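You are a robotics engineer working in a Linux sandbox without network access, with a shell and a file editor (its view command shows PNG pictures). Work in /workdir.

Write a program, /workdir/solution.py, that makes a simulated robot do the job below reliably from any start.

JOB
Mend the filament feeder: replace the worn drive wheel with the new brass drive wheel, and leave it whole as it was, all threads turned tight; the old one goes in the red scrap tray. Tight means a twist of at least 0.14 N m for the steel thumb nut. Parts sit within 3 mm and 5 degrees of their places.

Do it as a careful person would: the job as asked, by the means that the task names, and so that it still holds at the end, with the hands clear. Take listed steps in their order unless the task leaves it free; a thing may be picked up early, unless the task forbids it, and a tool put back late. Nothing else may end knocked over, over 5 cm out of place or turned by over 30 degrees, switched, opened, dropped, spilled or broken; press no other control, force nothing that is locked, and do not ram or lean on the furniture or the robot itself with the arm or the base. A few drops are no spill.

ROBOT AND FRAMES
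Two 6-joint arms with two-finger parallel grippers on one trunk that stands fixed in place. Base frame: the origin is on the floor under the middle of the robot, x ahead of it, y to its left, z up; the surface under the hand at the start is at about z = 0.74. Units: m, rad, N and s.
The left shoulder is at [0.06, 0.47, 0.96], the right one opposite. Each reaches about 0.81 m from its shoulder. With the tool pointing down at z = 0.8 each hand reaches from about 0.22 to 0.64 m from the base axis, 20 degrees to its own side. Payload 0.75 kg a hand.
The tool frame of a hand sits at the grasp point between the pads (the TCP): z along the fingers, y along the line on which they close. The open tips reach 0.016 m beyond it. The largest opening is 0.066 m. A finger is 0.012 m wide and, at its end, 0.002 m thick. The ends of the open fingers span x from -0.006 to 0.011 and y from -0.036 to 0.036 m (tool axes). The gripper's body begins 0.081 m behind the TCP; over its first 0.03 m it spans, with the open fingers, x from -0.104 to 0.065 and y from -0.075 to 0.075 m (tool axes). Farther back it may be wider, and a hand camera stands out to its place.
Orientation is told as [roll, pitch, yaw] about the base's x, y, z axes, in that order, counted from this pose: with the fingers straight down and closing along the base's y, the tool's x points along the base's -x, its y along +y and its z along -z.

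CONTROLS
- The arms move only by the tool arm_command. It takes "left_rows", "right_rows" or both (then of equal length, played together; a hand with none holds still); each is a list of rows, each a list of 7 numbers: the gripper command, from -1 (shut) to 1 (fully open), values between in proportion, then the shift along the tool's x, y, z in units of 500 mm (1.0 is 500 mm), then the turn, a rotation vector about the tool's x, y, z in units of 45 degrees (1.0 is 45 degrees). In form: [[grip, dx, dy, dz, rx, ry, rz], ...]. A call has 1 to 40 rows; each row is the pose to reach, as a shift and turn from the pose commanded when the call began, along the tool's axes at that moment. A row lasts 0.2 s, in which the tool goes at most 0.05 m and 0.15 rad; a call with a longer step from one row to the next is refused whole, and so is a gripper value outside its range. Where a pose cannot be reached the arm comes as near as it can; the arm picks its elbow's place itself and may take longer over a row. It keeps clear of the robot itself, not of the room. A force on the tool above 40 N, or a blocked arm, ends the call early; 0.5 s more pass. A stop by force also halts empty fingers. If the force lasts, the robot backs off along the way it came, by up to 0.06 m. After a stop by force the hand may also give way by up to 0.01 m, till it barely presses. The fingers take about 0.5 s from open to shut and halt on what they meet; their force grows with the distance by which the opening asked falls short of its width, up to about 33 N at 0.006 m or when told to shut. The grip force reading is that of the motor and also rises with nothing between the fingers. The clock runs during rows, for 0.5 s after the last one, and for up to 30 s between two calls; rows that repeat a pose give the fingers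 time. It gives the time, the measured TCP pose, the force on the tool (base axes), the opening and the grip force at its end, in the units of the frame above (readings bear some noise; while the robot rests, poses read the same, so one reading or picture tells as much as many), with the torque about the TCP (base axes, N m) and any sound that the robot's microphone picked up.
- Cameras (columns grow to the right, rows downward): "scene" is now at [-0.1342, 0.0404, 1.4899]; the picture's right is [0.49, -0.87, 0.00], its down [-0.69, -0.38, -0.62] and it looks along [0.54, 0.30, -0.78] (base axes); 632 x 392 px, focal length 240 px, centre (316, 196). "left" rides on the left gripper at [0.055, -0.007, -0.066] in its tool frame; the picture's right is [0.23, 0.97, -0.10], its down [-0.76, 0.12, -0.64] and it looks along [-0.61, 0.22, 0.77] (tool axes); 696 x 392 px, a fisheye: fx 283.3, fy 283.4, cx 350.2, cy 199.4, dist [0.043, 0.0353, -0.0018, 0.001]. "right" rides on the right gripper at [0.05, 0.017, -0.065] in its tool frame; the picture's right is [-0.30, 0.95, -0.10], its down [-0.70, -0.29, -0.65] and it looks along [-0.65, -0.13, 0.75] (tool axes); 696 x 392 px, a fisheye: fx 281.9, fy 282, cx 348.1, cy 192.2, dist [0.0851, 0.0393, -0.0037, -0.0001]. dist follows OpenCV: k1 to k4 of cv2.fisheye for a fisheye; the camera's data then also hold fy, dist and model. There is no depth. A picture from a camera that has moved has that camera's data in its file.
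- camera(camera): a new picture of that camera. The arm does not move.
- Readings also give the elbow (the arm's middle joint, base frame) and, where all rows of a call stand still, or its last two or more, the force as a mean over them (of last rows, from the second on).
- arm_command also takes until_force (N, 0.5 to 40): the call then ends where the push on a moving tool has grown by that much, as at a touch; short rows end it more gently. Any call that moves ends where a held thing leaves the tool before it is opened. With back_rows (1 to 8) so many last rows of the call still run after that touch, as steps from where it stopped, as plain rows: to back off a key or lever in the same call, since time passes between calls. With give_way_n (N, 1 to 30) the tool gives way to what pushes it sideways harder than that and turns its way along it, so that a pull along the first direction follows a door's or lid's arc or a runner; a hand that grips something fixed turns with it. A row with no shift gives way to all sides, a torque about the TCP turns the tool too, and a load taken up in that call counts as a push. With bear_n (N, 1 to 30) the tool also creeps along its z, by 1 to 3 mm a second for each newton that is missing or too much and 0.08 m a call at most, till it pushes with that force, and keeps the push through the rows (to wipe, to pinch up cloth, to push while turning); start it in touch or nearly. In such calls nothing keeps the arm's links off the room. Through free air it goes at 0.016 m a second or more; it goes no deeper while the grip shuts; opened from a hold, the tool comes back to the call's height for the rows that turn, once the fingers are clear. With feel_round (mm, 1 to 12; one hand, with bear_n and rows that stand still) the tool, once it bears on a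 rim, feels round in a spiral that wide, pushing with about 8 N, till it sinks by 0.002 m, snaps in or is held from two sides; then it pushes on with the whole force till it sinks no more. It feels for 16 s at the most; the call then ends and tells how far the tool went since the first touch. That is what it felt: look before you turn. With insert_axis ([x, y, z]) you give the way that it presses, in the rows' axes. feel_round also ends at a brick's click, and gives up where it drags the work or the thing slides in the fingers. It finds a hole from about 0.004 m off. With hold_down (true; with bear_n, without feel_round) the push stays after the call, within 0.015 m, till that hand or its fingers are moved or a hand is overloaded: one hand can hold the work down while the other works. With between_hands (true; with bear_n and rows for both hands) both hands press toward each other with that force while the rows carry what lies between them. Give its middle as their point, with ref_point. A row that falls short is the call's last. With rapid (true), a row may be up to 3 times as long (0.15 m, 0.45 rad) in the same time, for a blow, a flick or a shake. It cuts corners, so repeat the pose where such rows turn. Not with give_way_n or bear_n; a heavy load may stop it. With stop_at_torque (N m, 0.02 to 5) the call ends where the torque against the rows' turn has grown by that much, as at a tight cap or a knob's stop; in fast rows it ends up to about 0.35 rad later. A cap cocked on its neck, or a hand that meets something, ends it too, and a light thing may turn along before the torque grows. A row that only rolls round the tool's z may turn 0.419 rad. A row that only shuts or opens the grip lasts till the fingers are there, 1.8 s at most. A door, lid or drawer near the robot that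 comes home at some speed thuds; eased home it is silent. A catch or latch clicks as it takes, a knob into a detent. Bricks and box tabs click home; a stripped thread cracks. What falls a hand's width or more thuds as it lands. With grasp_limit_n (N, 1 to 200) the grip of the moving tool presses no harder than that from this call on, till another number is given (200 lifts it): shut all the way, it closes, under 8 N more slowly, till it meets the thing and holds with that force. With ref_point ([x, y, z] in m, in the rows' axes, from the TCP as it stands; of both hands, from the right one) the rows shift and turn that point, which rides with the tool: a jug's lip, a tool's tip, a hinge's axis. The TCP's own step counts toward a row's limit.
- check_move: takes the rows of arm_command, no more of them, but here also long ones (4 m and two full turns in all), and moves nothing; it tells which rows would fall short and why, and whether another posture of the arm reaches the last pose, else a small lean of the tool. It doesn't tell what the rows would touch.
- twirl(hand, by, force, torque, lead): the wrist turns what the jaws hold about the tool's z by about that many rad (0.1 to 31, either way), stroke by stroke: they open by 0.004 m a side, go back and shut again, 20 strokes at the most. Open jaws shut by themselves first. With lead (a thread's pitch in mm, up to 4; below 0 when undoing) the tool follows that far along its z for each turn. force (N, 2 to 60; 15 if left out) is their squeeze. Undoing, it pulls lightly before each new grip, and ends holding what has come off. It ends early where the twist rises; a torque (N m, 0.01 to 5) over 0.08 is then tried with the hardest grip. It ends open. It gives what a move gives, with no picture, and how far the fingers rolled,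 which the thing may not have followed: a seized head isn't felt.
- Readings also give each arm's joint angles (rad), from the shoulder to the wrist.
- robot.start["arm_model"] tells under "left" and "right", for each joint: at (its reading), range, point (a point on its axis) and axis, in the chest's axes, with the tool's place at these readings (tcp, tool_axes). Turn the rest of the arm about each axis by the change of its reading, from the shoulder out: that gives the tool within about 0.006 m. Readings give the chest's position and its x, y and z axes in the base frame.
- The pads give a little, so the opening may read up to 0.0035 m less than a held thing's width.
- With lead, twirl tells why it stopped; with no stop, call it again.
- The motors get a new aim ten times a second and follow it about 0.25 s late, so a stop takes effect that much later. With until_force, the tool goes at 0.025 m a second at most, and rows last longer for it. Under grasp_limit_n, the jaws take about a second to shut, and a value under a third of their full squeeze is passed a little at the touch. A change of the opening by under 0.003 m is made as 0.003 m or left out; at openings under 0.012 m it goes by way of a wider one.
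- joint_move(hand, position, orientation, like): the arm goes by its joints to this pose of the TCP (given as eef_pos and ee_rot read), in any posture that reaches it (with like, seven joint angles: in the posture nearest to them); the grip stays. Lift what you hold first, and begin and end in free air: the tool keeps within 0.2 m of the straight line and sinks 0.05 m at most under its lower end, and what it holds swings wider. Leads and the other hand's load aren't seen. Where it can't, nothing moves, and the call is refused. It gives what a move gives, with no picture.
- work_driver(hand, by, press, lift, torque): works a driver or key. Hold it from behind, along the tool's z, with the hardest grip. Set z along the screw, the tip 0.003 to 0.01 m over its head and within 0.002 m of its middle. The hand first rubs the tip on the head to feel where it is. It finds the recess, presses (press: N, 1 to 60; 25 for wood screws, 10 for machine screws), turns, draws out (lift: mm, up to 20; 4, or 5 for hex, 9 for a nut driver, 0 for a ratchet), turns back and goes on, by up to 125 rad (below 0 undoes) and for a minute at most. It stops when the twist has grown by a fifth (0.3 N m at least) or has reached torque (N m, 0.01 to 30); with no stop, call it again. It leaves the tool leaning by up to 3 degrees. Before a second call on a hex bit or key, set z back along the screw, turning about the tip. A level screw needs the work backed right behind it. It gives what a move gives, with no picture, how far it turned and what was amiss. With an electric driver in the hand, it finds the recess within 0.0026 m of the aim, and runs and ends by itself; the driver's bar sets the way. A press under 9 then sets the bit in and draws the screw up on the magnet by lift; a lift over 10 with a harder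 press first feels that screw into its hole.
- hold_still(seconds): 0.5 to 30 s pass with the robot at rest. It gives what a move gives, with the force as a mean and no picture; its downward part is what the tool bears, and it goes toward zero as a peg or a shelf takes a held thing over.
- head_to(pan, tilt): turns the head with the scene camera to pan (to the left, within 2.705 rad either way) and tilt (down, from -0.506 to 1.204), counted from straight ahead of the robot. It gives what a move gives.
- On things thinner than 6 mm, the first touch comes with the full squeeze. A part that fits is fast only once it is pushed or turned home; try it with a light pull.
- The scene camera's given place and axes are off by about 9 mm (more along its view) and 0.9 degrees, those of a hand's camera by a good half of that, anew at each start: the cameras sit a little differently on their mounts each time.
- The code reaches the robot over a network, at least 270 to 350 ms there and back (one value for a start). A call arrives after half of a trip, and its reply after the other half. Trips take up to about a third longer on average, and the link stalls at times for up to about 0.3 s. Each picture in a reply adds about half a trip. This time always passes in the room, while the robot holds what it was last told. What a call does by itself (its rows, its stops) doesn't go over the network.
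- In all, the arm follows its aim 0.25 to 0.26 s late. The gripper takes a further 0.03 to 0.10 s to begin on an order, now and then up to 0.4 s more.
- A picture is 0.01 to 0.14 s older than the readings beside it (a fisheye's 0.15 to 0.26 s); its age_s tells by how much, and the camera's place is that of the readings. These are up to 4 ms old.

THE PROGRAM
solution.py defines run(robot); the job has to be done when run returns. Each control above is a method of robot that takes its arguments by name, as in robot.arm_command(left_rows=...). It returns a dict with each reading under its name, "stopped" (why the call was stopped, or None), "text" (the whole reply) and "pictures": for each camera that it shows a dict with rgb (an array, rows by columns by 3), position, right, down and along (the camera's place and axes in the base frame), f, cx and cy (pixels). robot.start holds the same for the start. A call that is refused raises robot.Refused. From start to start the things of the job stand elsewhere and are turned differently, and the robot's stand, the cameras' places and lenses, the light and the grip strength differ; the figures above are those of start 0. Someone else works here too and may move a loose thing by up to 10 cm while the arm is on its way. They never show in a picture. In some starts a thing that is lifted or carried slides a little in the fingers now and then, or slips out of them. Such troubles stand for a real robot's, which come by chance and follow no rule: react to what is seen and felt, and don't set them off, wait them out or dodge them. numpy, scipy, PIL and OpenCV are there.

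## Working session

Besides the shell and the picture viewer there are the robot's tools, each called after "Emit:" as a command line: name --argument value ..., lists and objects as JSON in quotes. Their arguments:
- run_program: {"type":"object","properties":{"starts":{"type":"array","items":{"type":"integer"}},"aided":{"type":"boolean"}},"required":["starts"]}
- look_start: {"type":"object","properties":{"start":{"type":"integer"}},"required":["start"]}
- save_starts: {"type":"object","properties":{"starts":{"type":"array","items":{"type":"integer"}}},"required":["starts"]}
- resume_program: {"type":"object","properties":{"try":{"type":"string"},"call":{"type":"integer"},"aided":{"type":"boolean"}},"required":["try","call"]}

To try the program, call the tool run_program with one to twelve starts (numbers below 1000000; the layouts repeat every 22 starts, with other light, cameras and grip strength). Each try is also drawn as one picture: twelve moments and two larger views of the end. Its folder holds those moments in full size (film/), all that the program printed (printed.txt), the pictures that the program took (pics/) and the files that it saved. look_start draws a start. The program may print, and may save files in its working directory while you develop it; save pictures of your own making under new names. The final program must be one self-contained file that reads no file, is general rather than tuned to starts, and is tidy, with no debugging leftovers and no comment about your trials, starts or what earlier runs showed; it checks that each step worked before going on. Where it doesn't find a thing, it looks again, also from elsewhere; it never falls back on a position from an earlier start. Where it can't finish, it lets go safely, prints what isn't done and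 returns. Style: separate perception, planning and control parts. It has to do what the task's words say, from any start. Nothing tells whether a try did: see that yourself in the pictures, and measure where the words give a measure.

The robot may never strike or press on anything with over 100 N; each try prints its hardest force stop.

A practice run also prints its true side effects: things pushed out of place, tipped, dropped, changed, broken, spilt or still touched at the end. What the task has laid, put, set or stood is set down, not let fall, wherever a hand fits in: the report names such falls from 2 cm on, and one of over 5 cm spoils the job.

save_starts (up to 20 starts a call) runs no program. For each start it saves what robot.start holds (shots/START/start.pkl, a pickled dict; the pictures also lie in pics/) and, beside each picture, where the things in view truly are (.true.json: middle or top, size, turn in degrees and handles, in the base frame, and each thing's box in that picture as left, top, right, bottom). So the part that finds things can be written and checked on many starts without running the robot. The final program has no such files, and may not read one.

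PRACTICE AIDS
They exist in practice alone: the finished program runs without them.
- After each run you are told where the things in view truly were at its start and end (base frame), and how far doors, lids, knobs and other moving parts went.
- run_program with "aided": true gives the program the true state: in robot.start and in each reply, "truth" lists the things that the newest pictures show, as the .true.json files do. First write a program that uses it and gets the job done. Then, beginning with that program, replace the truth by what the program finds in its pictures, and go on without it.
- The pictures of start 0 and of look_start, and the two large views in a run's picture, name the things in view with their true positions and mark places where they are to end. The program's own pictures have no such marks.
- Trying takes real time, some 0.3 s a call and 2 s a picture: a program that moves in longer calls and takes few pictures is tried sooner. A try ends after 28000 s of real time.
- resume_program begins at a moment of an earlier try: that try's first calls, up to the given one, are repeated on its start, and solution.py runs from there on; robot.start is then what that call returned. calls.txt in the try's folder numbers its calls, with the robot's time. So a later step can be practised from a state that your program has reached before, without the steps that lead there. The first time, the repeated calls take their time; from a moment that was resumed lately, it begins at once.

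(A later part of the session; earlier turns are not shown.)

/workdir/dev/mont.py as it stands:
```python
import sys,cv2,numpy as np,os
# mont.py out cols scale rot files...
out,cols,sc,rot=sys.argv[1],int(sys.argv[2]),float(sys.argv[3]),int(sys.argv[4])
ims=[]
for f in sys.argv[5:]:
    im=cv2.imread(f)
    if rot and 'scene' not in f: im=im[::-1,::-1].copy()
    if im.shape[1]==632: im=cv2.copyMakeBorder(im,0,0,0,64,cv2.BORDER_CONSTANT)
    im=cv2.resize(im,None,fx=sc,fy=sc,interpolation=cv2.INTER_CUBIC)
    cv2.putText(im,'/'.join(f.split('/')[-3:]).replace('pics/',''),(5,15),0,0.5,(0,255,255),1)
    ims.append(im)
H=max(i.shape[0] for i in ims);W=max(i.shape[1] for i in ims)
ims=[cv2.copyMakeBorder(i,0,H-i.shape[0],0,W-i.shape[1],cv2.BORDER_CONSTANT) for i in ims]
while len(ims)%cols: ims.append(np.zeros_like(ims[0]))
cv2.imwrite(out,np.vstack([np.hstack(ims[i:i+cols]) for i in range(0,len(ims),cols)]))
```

View /tmp/m.png

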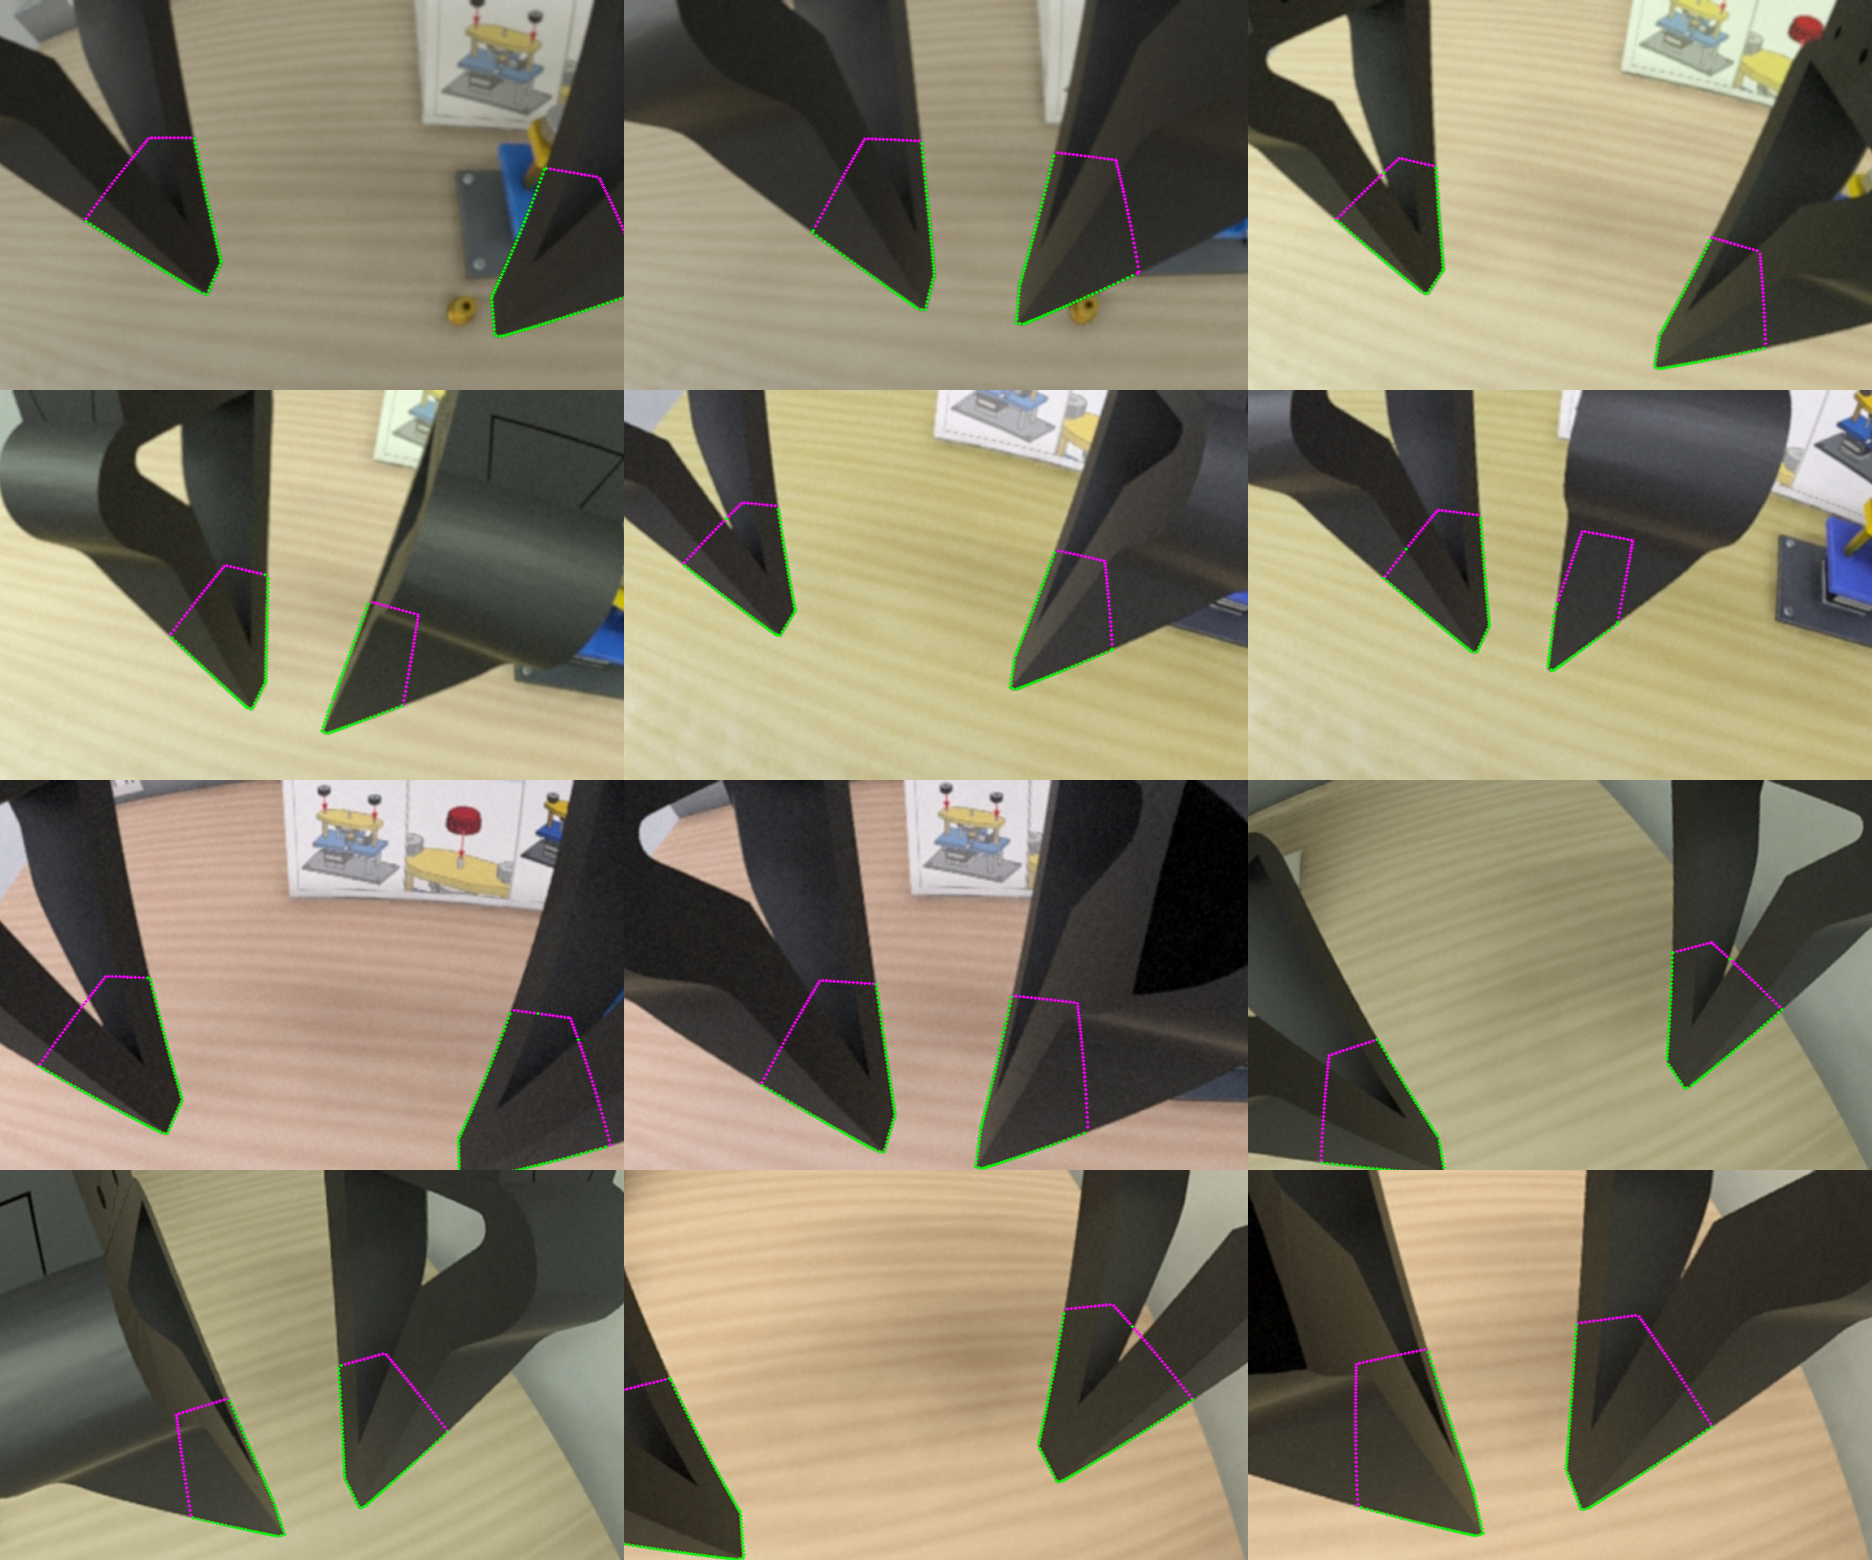

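```bash
cd /workdir && ls . src dev && cat src/10_geometry.py src/20_vision.py
```

```text
.:
dev
pics
runs
shots
solution.py
src
start0
tab.py

dev:
base.py
cam0.py
crop.py
e1.py
e2.py
e3.py
fitfinger.py
grid.py
mont.py
util.py

src:
10_geometry.py
20_vision.py
import time

import cv2
import numpy as np
from scipy.spatial.transform import Rotation

UP = np.array([0.0, 0.0, 1.0])


# ======================================================================================
# Geometry. Lengths are millimetres, angles radians, poses 4 x 4 matrices.
# ======================================================================================

def unit(v):
    v = np.asarray(v, float)
    return v / np.maximum(np.linalg.norm(v, axis=-1, keepdims=True), 1e-12)


def rotation(vector):
    return cv2.Rodrigues(np.array(vector, float))[0]


def rotation_vector(matrix):
    return Rotation.from_matrix(matrix).as_rotvec()


def pose_of(position=(0, 0, 0), axes=None):
    pose = np.eye(4)
    pose[:3, 3] = position
    if axes is not None:
        pose[:3, :3] = axes
    return pose


def inverse(pose):
    return pose_of(-pose[:3, :3].T @ pose[:3, 3], pose[:3, :3].T)


def transform(pose, points):
    return np.asarray(points, float) @ pose[:3, :3].T + pose[:3, 3]


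def shifted(pose, shift):
    return pose_of(pose[:3, 3] + shift, pose[:3, :3])


def raised(pose, height):
    return shifted(pose, height * UP)


def turned(pose, vector, pivot):
    """The pose after a rotation about a point."""
    turn = rotation(vector)
    return pose_of(turn @ (pose[:3, 3] - pivot) + pivot, turn @ pose[:3, :3])


def angle_between(a, b):
    return float(np.arccos(np.clip(unit(a) @ unit(b), -1, 1)))


def turn_between(a, b):
    """Rotation vector of the shortest turn from direction a to direction b."""
    return unit(np.cross(a, b)) * angle_between(a, b)


def wrapped(angle, period=2 * np.pi):
    return (angle + period / 2) % period - period / 2


def heading_of(vector):
    return float(np.arctan2(vector[1], vector[0]))


def direction(heading):
    return np.array([np.cos(heading), np.sin(heading), 0.0])


class Solid:
    """A convex solid between two rings of corners, each counter-clockwise seen from +z."""

    def __init__(self, low, high, material, traced=True):
        n = len(low)
        self.material, self.traced = material, traced
        self.corners = np.vstack([low, high]).astype(float)
        low, high = self.corners[:n], self.corners[n:]
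        i = np.arange(n)
        j = (i + 1) % n
        sides = unit(np.cross(high[j] - low[i], high[i] - low[j]))
        caps = unit([-np.cross(low, low[j]).sum(0), np.cross(high, high[j]).sum(0)])
        self.normals = np.vstack([sides, caps])
        self.offsets = (self.normals @ self.corners.T).max(1)
        self.edges = np.vstack([np.c_[i, j], np.c_[i + n, j + n], np.c_[j, j + n]])
        self.faces = np.vstack([np.c_[i, np.full(n, n)], np.c_[i, np.full(n, n + 1)], np.c_[i, j]])
        self.middle = self.corners.mean(0)
        self.radius = np.linalg.norm(self.corners - self.middle, axis=1).max()

    def silhouette(self, eye):
        facing = self.normals @ eye > self.offsets
        return self.edges[facing[self.faces[:, 0]] != facing[self.faces[:, 1]]]

    def ranges(self, eye, rays):
        """How far each unit ray from the eye runs before it meets the solid (inf for a miss)."""
        out = np.full(len(rays), np.inf)
        to_middle = self.middle - eye
        near = to_middle @ to_middle - (rays @ to_middle) ** 2 < self.radius ** 2
        if near.any():
            slope = rays[near] @ self.normals.T
            reach = (self.offsets - self.normals @ eye) / np.where(np.abs(slope) < 1e-9, 1e-9, slope)
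            enter = np.where(slope < 0, reach, -np.inf).max(1)
            leave = np.where(slope >= 0, reach, np.inf).min(1)
            out[near] = np.where((enter < leave) & (leave > 0), enter, np.inf)
        return out


def prism(polygon, bottom, top, material, traced=True):
    polygon = np.asarray(polygon, float)
    ones = np.ones((len(polygon), 1))
    return Solid(np.hstack([polygon, bottom * ones]), np.hstack([polygon, top * ones]), material, traced)


def box(x, y, z, material, traced=True):
    return prism([(x[0], y[0]), (x[1], y[0]), (x[1], y[1]), (x[0], y[1])], z[0], z[1], material, traced)


def cylinder(radius, z, material, at=(0, 0), traced=True):
    sides = 16 if radius < 5 else 32
    angles = np.arange(sides) * 2 * np.pi / sides
    radius = radius / np.cos(np.pi / sides) ** (2 / 3)
    return prism(radius * np.c_[np.cos(angles), np.sin(angles)] + at, z[0], z[1], material, traced)


# ======================================================================================
# Perception: fitting solid models to the edges of a picture.
# ======================================================================================

class Picture:
    """One picture with its lens."""

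    def __init__(self, shot):
        self.rgb = cv2.GaussianBlur(np.asarray(shot["rgb"], np.float32), (0, 0), 0.6)
        self.focal = np.array([shot["f"], shot.get("fy", shot["f"])])
        self.centre = np.array([shot["cx"], shot["cy"]])
        self.bend = np.array(shot["dist"], float) if shot.get("model") == "fisheye" else None
        axes = Rotation.from_matrix(np.array([shot["right"], shot["down"], shot["along"]]).T).as_matrix()
        self.told_pose = pose_of(1000 * np.array(shot["position"], float), axes)
        self.size = np.array(self.rgb.shape[1::-1])

    def _bent(self, angle):
        if self.bend is None:
            return np.tan(np.minimum(angle, 1.5))
        k, a2 = self.bend, np.minimum(angle, 1.5) ** 2
        return angle * (1 + a2 * (k[0] + a2 * (k[1] + a2 * (k[2] + a2 * k[3]))))

    def project(self, points):
        side = np.hypot(points[..., 0], points[..., 1]) + 1e-9
        scale = self._bent(np.arctan2(side, points[..., 2])) / side
        return points[..., :2] * scale[..., None] * self.focal + self.centre

    def rays(self, pixels):
        flat = (np.asarray(pixels, float) - self.centre) / self.focal
        radius = np.linalg.norm(flat, axis=-1, keepdims=True) + 1e-9
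        table = np.linspace(0, 1.45, 600)
        angle = np.interp(radius, self._bent(table), table)
        return np.concatenate([flat / radius * np.sin(angle), np.cos(angle)], -1)

    def shows(self, pixels, margin=4):
        inside = ((pixels >= margin) & (pixels <= self.size - 1 - margin)).all(-1)
        return inside & (self.rays(pixels)[..., 2] > 0.45)

    def colours(self, pixels):
        pixels = np.asarray(pixels, np.float32)
        grid = pixels.reshape(len(pixels), -1, 2)
        out = cv2.remap(self.rgb, grid, None, cv2.INTER_CUBIC, borderMode=cv2.BORDER_REPLICATE)
        return np.maximum(out, 0).reshape(pixels.shape[:-1] + (3,))


def tints(rgb):
    """Measures that are high on each of the materials that colour or darkness tells apart."""
    r, g, b = np.moveaxis(np.log(rgb + 12.0), -1, 0)
    warm = (r + g) / 2 - b
    return {"blue": b - r, "red": r - g, "yellow": warm, "brass": warm, "dark": -(r + g + b) / 3,
            "finger": -np.maximum(np.maximum(r, g), b)}


class Body:
    """Solids with their pose in the camera's frame."""

    def __init__(self, solids, pose):
        self.solids, self.pose = solids, pose


def first_hits(bodies, rays):
    """Range and material of what each ray from the camera meets first."""
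    ranges = np.full(len(rays), np.inf)
    materials = np.full(len(rays), "", dtype="U8")
    for body in bodies:
        eye, local = inverse(body.pose)[:3, 3], rays @ body.pose[:3, :3]
        for solid in body.solids:
            reach = solid.ranges(eye, local)
            nearer = reach < ranges - 1e-3
            ranges[nearer], materials[nearer] = reach[nearer], solid.material
    return ranges, materials


class Outline:
    """Points on the visible outline of a body, and the edges that the picture has across it."""

    STEP = 0.5

    def __init__(self, picture, body, others=(), spacing=4.0):
        self.picture = picture
        eye = inverse(body.pose)[:3, 3]
        starts, ends, middles, self.source = [], [], [], []
        for index, solid in enumerate(body.solids):
            if solid.traced:
                edges = solid.silhouette(eye)
                starts.append(solid.corners[edges[:, 0]])
                ends.append(solid.corners[edges[:, 1]])
                middles.append(np.tile(solid.middle, (len(edges), 1)))
                self.source.append(np.c_[np.full(len(edges), index), edges])
        starts, ends, middles = np.vstack(starts), np.vstack(ends), np.vstack(middles)

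        def pixels_of(points):
            return picture.project(transform(body.pose, points))

        lengths = np.minimum(np.linalg.norm(pixels_of(ends) - pixels_of(starts), axis=1), 600)
        total = np.r_[0, np.cumsum(lengths)]
        marks = np.arange(spacing / 2, total[-1], spacing)
        edge = np.searchsorted(total, marks) - 1
        share = ((marks - total[edge]) / lengths[edge])[:, None]
        points = starts[edge] + share * (ends - starts)[edge]
        pixels = pixels_of(points)
        along = unit(pixels_of(points + 0.05 * unit(ends - starts)[edge]) - pixels)
        normals = np.c_[along[:, 1], -along[:, 0]]
        inward = pixels_of(points + 0.05 * unit(middles[edge] - points)) - pixels
        normals *= -np.sign((normals * inward).sum(1))[:, None]

        bodies = [body, *others]
        seen = transform(body.pose, points)
        depth = np.linalg.norm(seen, axis=1)
        own = np.array([solid.material for solid in body.solids], dtype="U8")[np.vstack(self.source)[edge, 0]]
        hits = [first_hits(bodies, picture.rays(pixels + k * normals)) for k in (-2.0, 0.3, 3.0)]
        keep = picture.shows(pixels) & (seen[:, 2] > 0) & (hits[1][0] > depth - 1.0) & (hits[2][0] > depth - 4.0)
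        keep &= (hits[0][1] == own) & (hits[1][1] != own) & (hits[2][1] == hits[1][1])
        self.source = np.c_[np.vstack(self.source)[edge], share][keep]
        self.points, self.pixels, self.normals = points[keep], pixels[keep], normals[keep]
        self.inner, self.outer = own[keep], hits[2][1][keep]

    def __len__(self):
        return len(self.points)

    def search(self, reach):
        """Rates every place within reach (pixels) across the outline as the edge looked for."""
        side = int(round(2.0 / self.STEP))
        count = int(np.ceil(reach / self.STEP)) + side
        across = np.arange(-count, count + 1) * self.STEP
        along = np.c_[-self.normals[:, 1], self.normals[:, 0]]
        line = self.pixels[:, None] + across[:, None] * self.normals[:, None]
        rgb = np.mean([self.picture.colours(line + k * along[:, None]) for k in (-1.0, 0.0, 1.0)], 0)
        slope = np.linalg.norm(rgb[:, 2:] - rgb[:, :-2], axis=2)[:, side - 1:1 - side]
        before, after = tints(rgb[:, :-2 * side]), tints(rgb[:, 2 * side:])
        known, change = np.zeros(len(self), bool), np.zeros_like(slope)
        for name in before:
            for materials, sign in ((self.inner, 1), (self.outer, -1)):
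                rows = (materials == name) & ~known
                change[rows] = sign * (before[name] - after[name])[rows]
                known |= rows
        level = rgb[:, side:-side].mean(2) + 30
        rating = np.clip((slope / level - 0.04) / 0.12, 0, 1)
        rating *= np.where(known[:, None], np.clip((change - 0.08) / 0.25, 0, 1), 0.5)
        left, mid, right = slope[:, :-2], slope[:, 1:-1], slope[:, 2:]
        peak = (mid > left) & (mid >= right)
        fine = np.where(peak, (left - right) / (2 * np.minimum(left + right - 2 * mid, -1e-6)), 0)
        self.offsets = across[side + 1:-side - 1] + fine * self.STEP
        self.ratings = np.where(peak, rating[:, 1:-1], 0)
        return self

    def best_shift(self, reach, spread=None):
        """The shift of the whole outline, within reach, that lays most of it on rated edges."""
        smooth = cv2.GaussianBlur(self.ratings.astype(np.float32), (13, 1), 2.5)
        steps = np.arange(-reach, reach + 0.1, 1.0)
        shifts = np.array([(x, y) for x in steps for y in steps if np.hypot(x, y) <= reach])
        columns = np.round(shifts @ self.normals.T / self.STEP).astype(int) + smooth.shape[1] // 2
        votes = smooth[np.arange(len(self)), np.clip(columns, 0, smooth.shape[1] - 1)].sum(1)
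        return shifts[np.argmax(votes * (1 - 0.2 * (shifts ** 2).sum(1) / reach ** 2))]

    def matches(self, expected, spread):
        """For each point, the edge near where it is expected, and a weight for it."""
        weights = self.ratings * np.exp(-0.5 * ((self.offsets - expected[:, None]) / spread) ** 2)
        rows, best = np.arange(len(self)), weights.argmax(1)
        return self.offsets[rows, best], weights[rows, best]


class Fit:
    """A fitted pose, with the share of the outline found and the covariance of the pose."""

    def __init__(self, pose, support=0.0, count=0, covariance=None):
        self.pose, self.support, self.count = pose, support, count
        self.covariance = np.eye(6) * 1e4 if covariance is None else covariance


def belief(shift, turn, axes=None):
    """Information matrix for standard deviations of shift and turn along the given axes."""
    axes = np.eye(3) if axes is None else axes
    matrix = np.zeros((6, 6))
    matrix[:3, :3] = axes @ np.diag(np.broadcast_to(shift, 3) ** -2.0) @ axes.T
    matrix[3:, 3:] = axes @ np.diag(np.broadcast_to(turn, 3) ** -2.0) @ axes.T
    return matrix


def fit_pose(picture, body, others, prior, reach, pivot=(0, 0, 0), spacing=4.0):
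    """Moves a body so that its outline lies on the picture's edges.

    The body's pose is the first guess, right to within reach (pixels); prior is the information
    that the guess carries about the pivot (a point of the body) and the axes.
    """
    guess = body.pose
    body = Body(body.solids, guess)
    anchor = transform(guess, pivot)
    stages = [(reach, [4.0, 3.0, 2.5]), (6, [2.5, 2.0, 1.5]), (4, [1.5, 1.0, 0.8, 0.8])]
    for stage, (span, spreads) in enumerate(stages):
        outline = Outline(picture, body, others, spacing)
        if len(outline) < 8:
            return Fit(guess)
        outline.search(span + (6 if stage == 0 else 0))
        expected = np.zeros(len(outline))
        if stage == 0 and reach > 3:
            expected = outline.normals @ outline.best_shift(reach)
        for spread in spreads:
            for _ in range(2):
                found, weights = outline.matches(expected, spread)
                seen, centre = transform(body.pose, outline.points), transform(body.pose, pivot)
                pixels = picture.project(seen)
                slope = np.stack([((picture.project(seen + 0.01 * e) - pixels) * outline.normals).sum(1) / 0.01
                                  for e in np.eye(3)], 1)
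                rows = np.hstack([slope, np.cross(seen - centre, slope)])
                error = found - ((pixels - outline.pixels) * outline.normals).sum(1)
                weights = weights * spacing / (4.0 * max(spread, 1.0) ** 2)
                drift = np.r_[centre - anchor, rotation_vector(body.pose[:3, :3] @ guess[:3, :3].T)]
                information = rows.T @ (rows * weights[:, None]) + prior
                step = np.linalg.solve(information, rows.T @ (weights * error) - prior @ drift)
                body.pose = shifted(turned(body.pose, step[3:], centre), step[:3])
                expected = found - error + rows @ step
    found, weights = outline.matches(expected, 1.5)
    hit = (np.abs(found - expected) < 1.2) & (weights > 0.1)
    return Fit(body.pose, float(hit.mean()), int(hit.sum()), np.linalg.inv(information))
```

```bash
cd /workdir && cat dev/base.py dev/e3.py dev/util.py dev/fitfinger.py
```

```text
import numpy as np, cv2, pickle, time
from scipy.spatial.transform import Rotation as Rot
R0=np.diag([-1.,1.,-1.])
def rpy2R(r): return Rot.from_euler('xyz',r).as_matrix()@R0
def R2rpy(R): return Rot.from_matrix(R@R0.T).as_euler('xyz')
def pose(r,h): return np.array(r[h+'_eef_pos'],float),rpy2R(r[h+'_ee_rot'])
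class Arm:
    def __init__(s,robot,h):
        s.robot=robot;s.h=h;s.r=robot.start;s.p,s.R=pose(s.r,h);s.g=1.0
    def rows(s,p,R,g,step=0.04,astep=0.13,hold=0):
        d=s.R.T@(np.array(p)-s.p); w=Rot.from_matrix(s.R.T@R).as_rotvec()
        n=max(1,int(np.ceil(max(np.linalg.norm(d)/step,np.linalg.norm(w)/astep))))
        rows=[[g]+list(d*k/n/0.5)+list(w*k/n/(np.pi/4)) for k in range(1,n+1)]
        return [[float(x) for x in r] for r in rows+[rows[-1]]*hold]
    def go(s,p,R=None,g=None,step=0.04,hold=1,**kw):
        R=s.R if R is None else R; g=s.g if g is None else g
        rows=s.rows(p,R,g,step=step,hold=hold)
        r=s.robot.arm_command(**{s.h+'_rows':rows},**kw)
        s.r=r;s.p=np.array(p,float);s.R=R;s.g=g
        mp,mR=pose(r,s.h)
        print(s.h,'t',r['time'],'cmd',np.round(p,4),'err',np.round((mp-s.p)*1000,1),'rot',np.round(np.degrees(Rot.from_matrix(mR@R.T).as_rotvec()),2),'F',r[s.h+'_ft_force'],'T',r[s.h+'_wrist_torque'],'gap',r[s.h+'_finger_gap'],r['stopped'],list(r.get('pictures',{})))
        return r
def find(r,name): return [t for t in r['truth'] if t['name']==name]
class Kin:
    def __init__(s,start,h):
        m=start['arm_model'][h]; C=np.array(start['chest axes']).T; c=np.array(start['chest position'])
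        s.use=[i for i,a in enumerate(m['axis']) if np.linalg.norm(a)>0.5]
        s.at=np.array(m['at'])[s.use]; s.rng=np.array(m['range'])[s.use]
        s.pt=np.array(m['point'])[s.use]@C.T+c
        ax=np.array(m['axis'])[s.use]@C.T; s.ax=ax/np.linalg.norm(ax,axis=1)[:,None]
        s.tcp=C@np.array(m['tcp'])+c; s.R=Rot.from_matrix(C@np.array(m['tool_axes']).T).as_matrix()
    def fk(s,q,jac=False):
        R=np.eye(3);t=np.zeros(3);A=[];P=[]
        for a,p,d in zip(s.ax,s.pt,q-s.at):
            A.append(R@a);P.append(R@p+t)
            r=cv2.Rodrigues(a*d)[0]; t=R@(p-r@p)+t; R=R@r
        p=R@s.tcp+t
        if not jac: return p,R@s.R
        A=np.array(A);P=np.array(P)
        return p,R@s.R,np.vstack([np.cross(A,p-P).T,A.T])
    def ik(s,p,R,q):
        q=np.array(q,float)
        for i in range(60):
            p1,R1,J=s.fk(q,True); e=np.r_[p-p1,cv2.Rodrigues(R@R1.T)[0].ravel()]
            if np.abs(e).max()<1e-7:break
            dq=np.linalg.solve(J.T@J+1e-7*np.eye(6),J.T@e); q=q+dq*min(1,0.3/np.abs(dq).max())
        return q
def run(robot):
    out=[]
    for h,sg in (('right',-1),('left',1)):
        A=Arm(robot,h)
        A.go([0.36,sg*0.33,1.02],rpy2R([0,0,0]))
        A.go([0.38,sg*0.36 if sg>0 else -0.25,0.92],rpy2R([0,0.35,0]))
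        for g in (1,0.3,-0.4,-1):
            r=A.go(A.p,g=g,hold=4)
            pic=robot.camera(camera=h)['pictures'][h]
            out.append((h,g,{k:v for k,v in r.items() if k not in('pictures',)},pic))
    pickle.dump(out,open('fingers.pkl','wb'))
import json,pickle,glob,sys,os
from scipy.optimize import least_squares
np.set_printoptions(suppress=True,linewidth=200,precision=2)
def loadshot(f):
    d=json.load(open(f.replace('.png','.json'))); d['rgb']=cv2.imread(f)[:,:,::-1].copy(); return d
def readpose(r,h): return pose_of(1000*np.array(r[h+'_eef_pos']),Rotation.from_euler('xyz',r[h+'_ee_rot']).as_matrix()@np.diag([-1.,1,-1]))
def overlay(pic,bodies,sc=3,crop=None,gamma=0.8,flip=True):
    im=np.clip(pic.rgb,0,255)[:,:,::-1]; im=(255*(im/255)**gamma).astype(np.uint8)
    im=cv2.resize(im,None,fx=sc,fy=sc,interpolation=cv2.INTER_CUBIC)
    for b in bodies:
        if not any(s.traced for s in b.solids): continue
        o=Outline(pic,b,[x for x in bodies if x is not b],3.0)
        if not len(o): continue
        o.search(4); f,w=o.matches(np.zeros(len(o)),1.5)
        for p,ok in zip(o.pixels,(np.abs(f)<1.2)&(w>.1)):
            cv2.circle(im,tuple(int(round(v*16)) for v in (p+.5)*sc-.5),16,(0,255,0) if ok else (255,0,255),-1,cv2.LINE_AA,4)
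    if flip: im=im[::-1,::-1]
    if crop is not None: im=im[int(crop[1]*sc):int(crop[3]*sc),int(crop[0]*sc):int(crop[2]*sc)]
    return np.ascontiguousarray(im)
def sheet(ims,cols,out='/tmp/m.png',labels=None):
    H=max(i.shape[0] for i in ims);W=max(i.shape[1] for i in ims)
    ims=[cv2.copyMakeBorder(i,0,H-i.shape[0],0,W-i.shape[1],cv2.BORDER_CONSTANT) for i in ims]
    if labels:
        for i,l in zip(ims,labels): cv2.putText(i,str(l),(4,14),0,.5,(0,255,255),1)
    while len(ims)%cols: ims.append(np.zeros_like(ims[0]))
    cv2.imwrite(out,np.vstack([np.hstack(ims[i:i+cols]) for i in range(0,len(ims),cols)]))
def src_points(solids,source):
    out=np.zeros((len(source),3))
    for k in np.unique(source[:,0]).astype(int):
        m=source[:,0]==k; c=solids[k].corners; a=c[source[m,1].astype(int)]; b=c[source[m,2].astype(int)]
        out[m]=a+source[m,3:4]*(b-a)
    return out
for f in ['src/10_geometry.py','src/20_vision.py','dev/util.py']: exec(open(f).read())
par=dict(x0=-3.5,x1=6.5,t=1.5,X0=-13,X1=15,Tn=15,Tf=15,dy=0.,dY=2.8,zt=16.,dz=0.)
def fingers(p,gap):
    out=[]
    for sg in (1,-1):
        h=gap/2+p['dy'];H=gap/2+p['dY']
        tip=[(p['x0'],h,p['zt']),(p['x1'],h,p['zt']),(p['x1'],h+p['t'],p['zt']),(p['x0'],h+p['t'],p['zt'])]
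        top=[(p['X0'],H,-14),(p['X1'],H,-14),(p['X1'],H+p['Tn'],-14),(p['X0'],H+p['Tn'],-14)]
        r=[np.array(a)*[1,sg,1] for a in (top,tip)]
        if sg<0: r=[a[::-1] for a in r]
        out.append(Solid(r[0],r[1],'finger'))
    return out
G=[]
for f in sorted(glob.glob('runs/004_*/fingers.pkl')):
    D=pickle.load(open(f,'rb'))
    for h in ('left','right'):
        L=[(Picture(pic),r[h+'_finger_gap']*1000,inverse(Picture(pic).told_pose)@readpose(r,h)) for hh,g,r,pic in D if hh==h and g>-1]
        G.append(dict(name=f[5:17]+h,pics=[(a,b) for a,b,c in L],told=L[0][2],x=np.zeros(6)))
def P(g,x): return shifted(turned(g['told'],x[3:]/100,np.zeros(3)),x[:3])
for g in G:
    pic,gap=g['pics'][0]
    fit=max((fit_pose(pic,Body(fingers(par,gap),shifted(g['told'],[0,0,d])),[],belief(3,.005),30) for d in (-10,-5,0,5,10)),key=lambda f:f.support)
    g['x'][:3]=fit.pose[:3,3]-g['told'][:3,3]
keys=list(par);p0=np.array(list(par.values()),float);pv=p0.copy()
sig=np.array([1,1,1,10,10,10,3,1,2,.1,1])
for reach,spread in [(14,8),(12,6),(8,4),(8,3),(5,2),(5,2),(3,1),(3,1),(3,.7),(3,.7)]:
    O=[]
    for gi,g in enumerate(G):
        for pic,gap in g['pics']:
            o=Outline(pic,Body(fingers(dict(zip(keys,pv)),gap),P(g,g['x'])),[],6).search(reach)
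            f,w=o.matches(np.zeros(len(o)),spread); w=w*(o.points[:,2]>-12)
            O.append((gi,pic,gap,o,f,np.sqrt(w)))
    def res(x,only=None):
        p=dict(zip(keys,x[:len(keys)]));X=x[len(keys):].reshape(-1,6);r=[]
        for gi,pic,gap,o,f,w in O:
            px=pic.project(transform(P(G[gi],X[gi]),src_points(fingers(p,gap),o.source)))
            r.append((((px-o.pixels)*o.normals).sum(1)-f)*w/spread*.5)
        return np.concatenate(r+[(x[:len(keys)]-p0)/sig,(X/[3,3,3,.5,.5,.5]).ravel()])
    x=np.r_[pv,np.concatenate([g['x'] for g in G])]
    r=res(x);J=np.array([(res(x+1e-3*e)-r)/1e-3 for e in np.eye(len(x))]).T
    x=x-np.linalg.lstsq(J,r,rcond=None)[0]
    pv=x[:len(keys)]
    for g,v in zip(G,x[len(keys):].reshape(-1,6)): g['x']=v
    print(spread,np.sqrt(np.mean(r**2))*spread*2,dict(zip(keys,np.round(pv,2).tolist())))
for g in G:
    print(g['name'],inverse(P(g,g['x']))[:3,3],inverse(P(g,g['x']))[:3,3]-inverse(g['told'])[:3,3],np.degrees(g['x'][3:]/100))
sheet([overlay(pic,[Body(fingers(dict(zip(keys,pv)),gap),P(g,g['x']))],1.3,(120,0,600,300)) for g in G[:8:2]+G[1:4:2] for pic,gap in g['pics'][::2]],3)
```

View /workdir/start0/pics/000_scene.png

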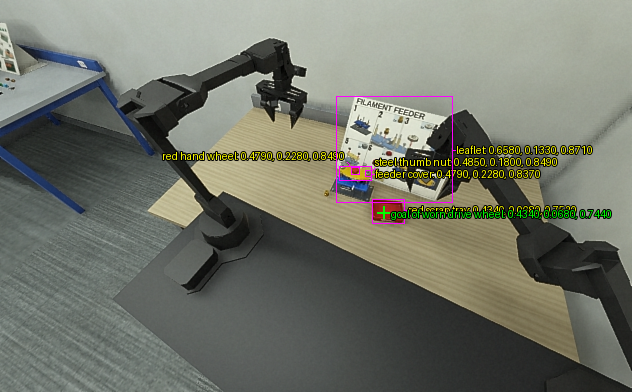

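```bash
cd /workdir && ls runs/002_start0/pics | head -60 | tr '\n' ' ' && python3 dev/mont.py /tmp/m.png 2 1 1 runs/002_start0/pics/{013,015,017,022,026,008}_left.png && cat shots/0/pics/000_scene.true.json | head -c 2500
```

```text
000_left.json 000_left.png 000_right.json 000_right.png 000_scene.json 000_scene.png 002_scene.json 002_scene.png 006_left.json 006_left.png 008_left.json 008_left.png 010_left.json 010_left.png 013_left.json 013_left.png 015_left.json 015_left.png 017_left.json 017_left.png 022_left.json 022_left.png 026_left.json 026_left.png {"time_s": 0.0, "things": [{"name": "brass drive wheel", "centre": [0.405, 0.305, 0.751], "size": [0.018, 0.018, 0.022], "yaw": -143.0, "tilt": 0, "foot_top_z": [0.74, 0.762]}, {"name": "white gear", "centre": [0.479, 0.228, 0.824], "size": [0.035, 0.035, 0.016], "yaw": -83.0, "tilt": 0, "foot_top_z": [0.816, 0.832]}, {"name": "feeder cover", "centre": [0.479, 0.228, 0.837], "size": [0.118, 0.05, 0.008], "yaw": -83.0, "tilt": 0, "foot_top_z": [0.833, 0.841], "box": [339, 166, 371, 180]}, {"name": "steel thumb nut", "centre": [0.474, 0.275, 0.848], "size": [0.021, 0.021, 0.014], "yaw": 58.0, "tilt": 0, "foot_top_z": [0.841, 0.855]}, {"name": "steel thumb nut", "centre": [0.485, 0.18, 0.849], "size": [0.021, 0.021, 0.014], "yaw": 144.0, "tilt": 0, "foot_top_z": [0.842, 0.856], "box": [365, 170, 371, 176]}, {"name": "red hand wheel", "centre": [0.479, 0.228, 0.849], "size": [0.028, 0.028, 0.014], "yaw": -83.0, "tilt": 0, "foot_top_z": [0.842, 0.856], "box": [351, 167, 359, 174]}, {"name": "worn drive wheel", "centre": [0.479, 0.228, 0.805], "size": [0.018, 0.018, 0.022], "yaw": -83.0, "tilt": 0, "foot_top_z": [0.794, 0.816]}, {"name": "scrap", "top": [0.434, 0.068, 0.744], "size": [0.105, 0.078], "yaw": -68.0}, {"name":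 "red scrap tray", "centre": [0.434, 0.068, 0.752], "size": [0.111, 0.084, 0.025], "yaw": -68.0, "tilt": 0, "foot_top_z": [0.74, 0.765], "box": [372, 199, 404, 223]}, {"name": "leaflet", "centre": [0.658, 0.133, 0.871], "size": [0.415, 0.19, 0.262], "yaw": -88.0, "tilt": 0, "foot_top_z": [0.74, 1.002], "box": [336, 96, 452, 202]}]}
```

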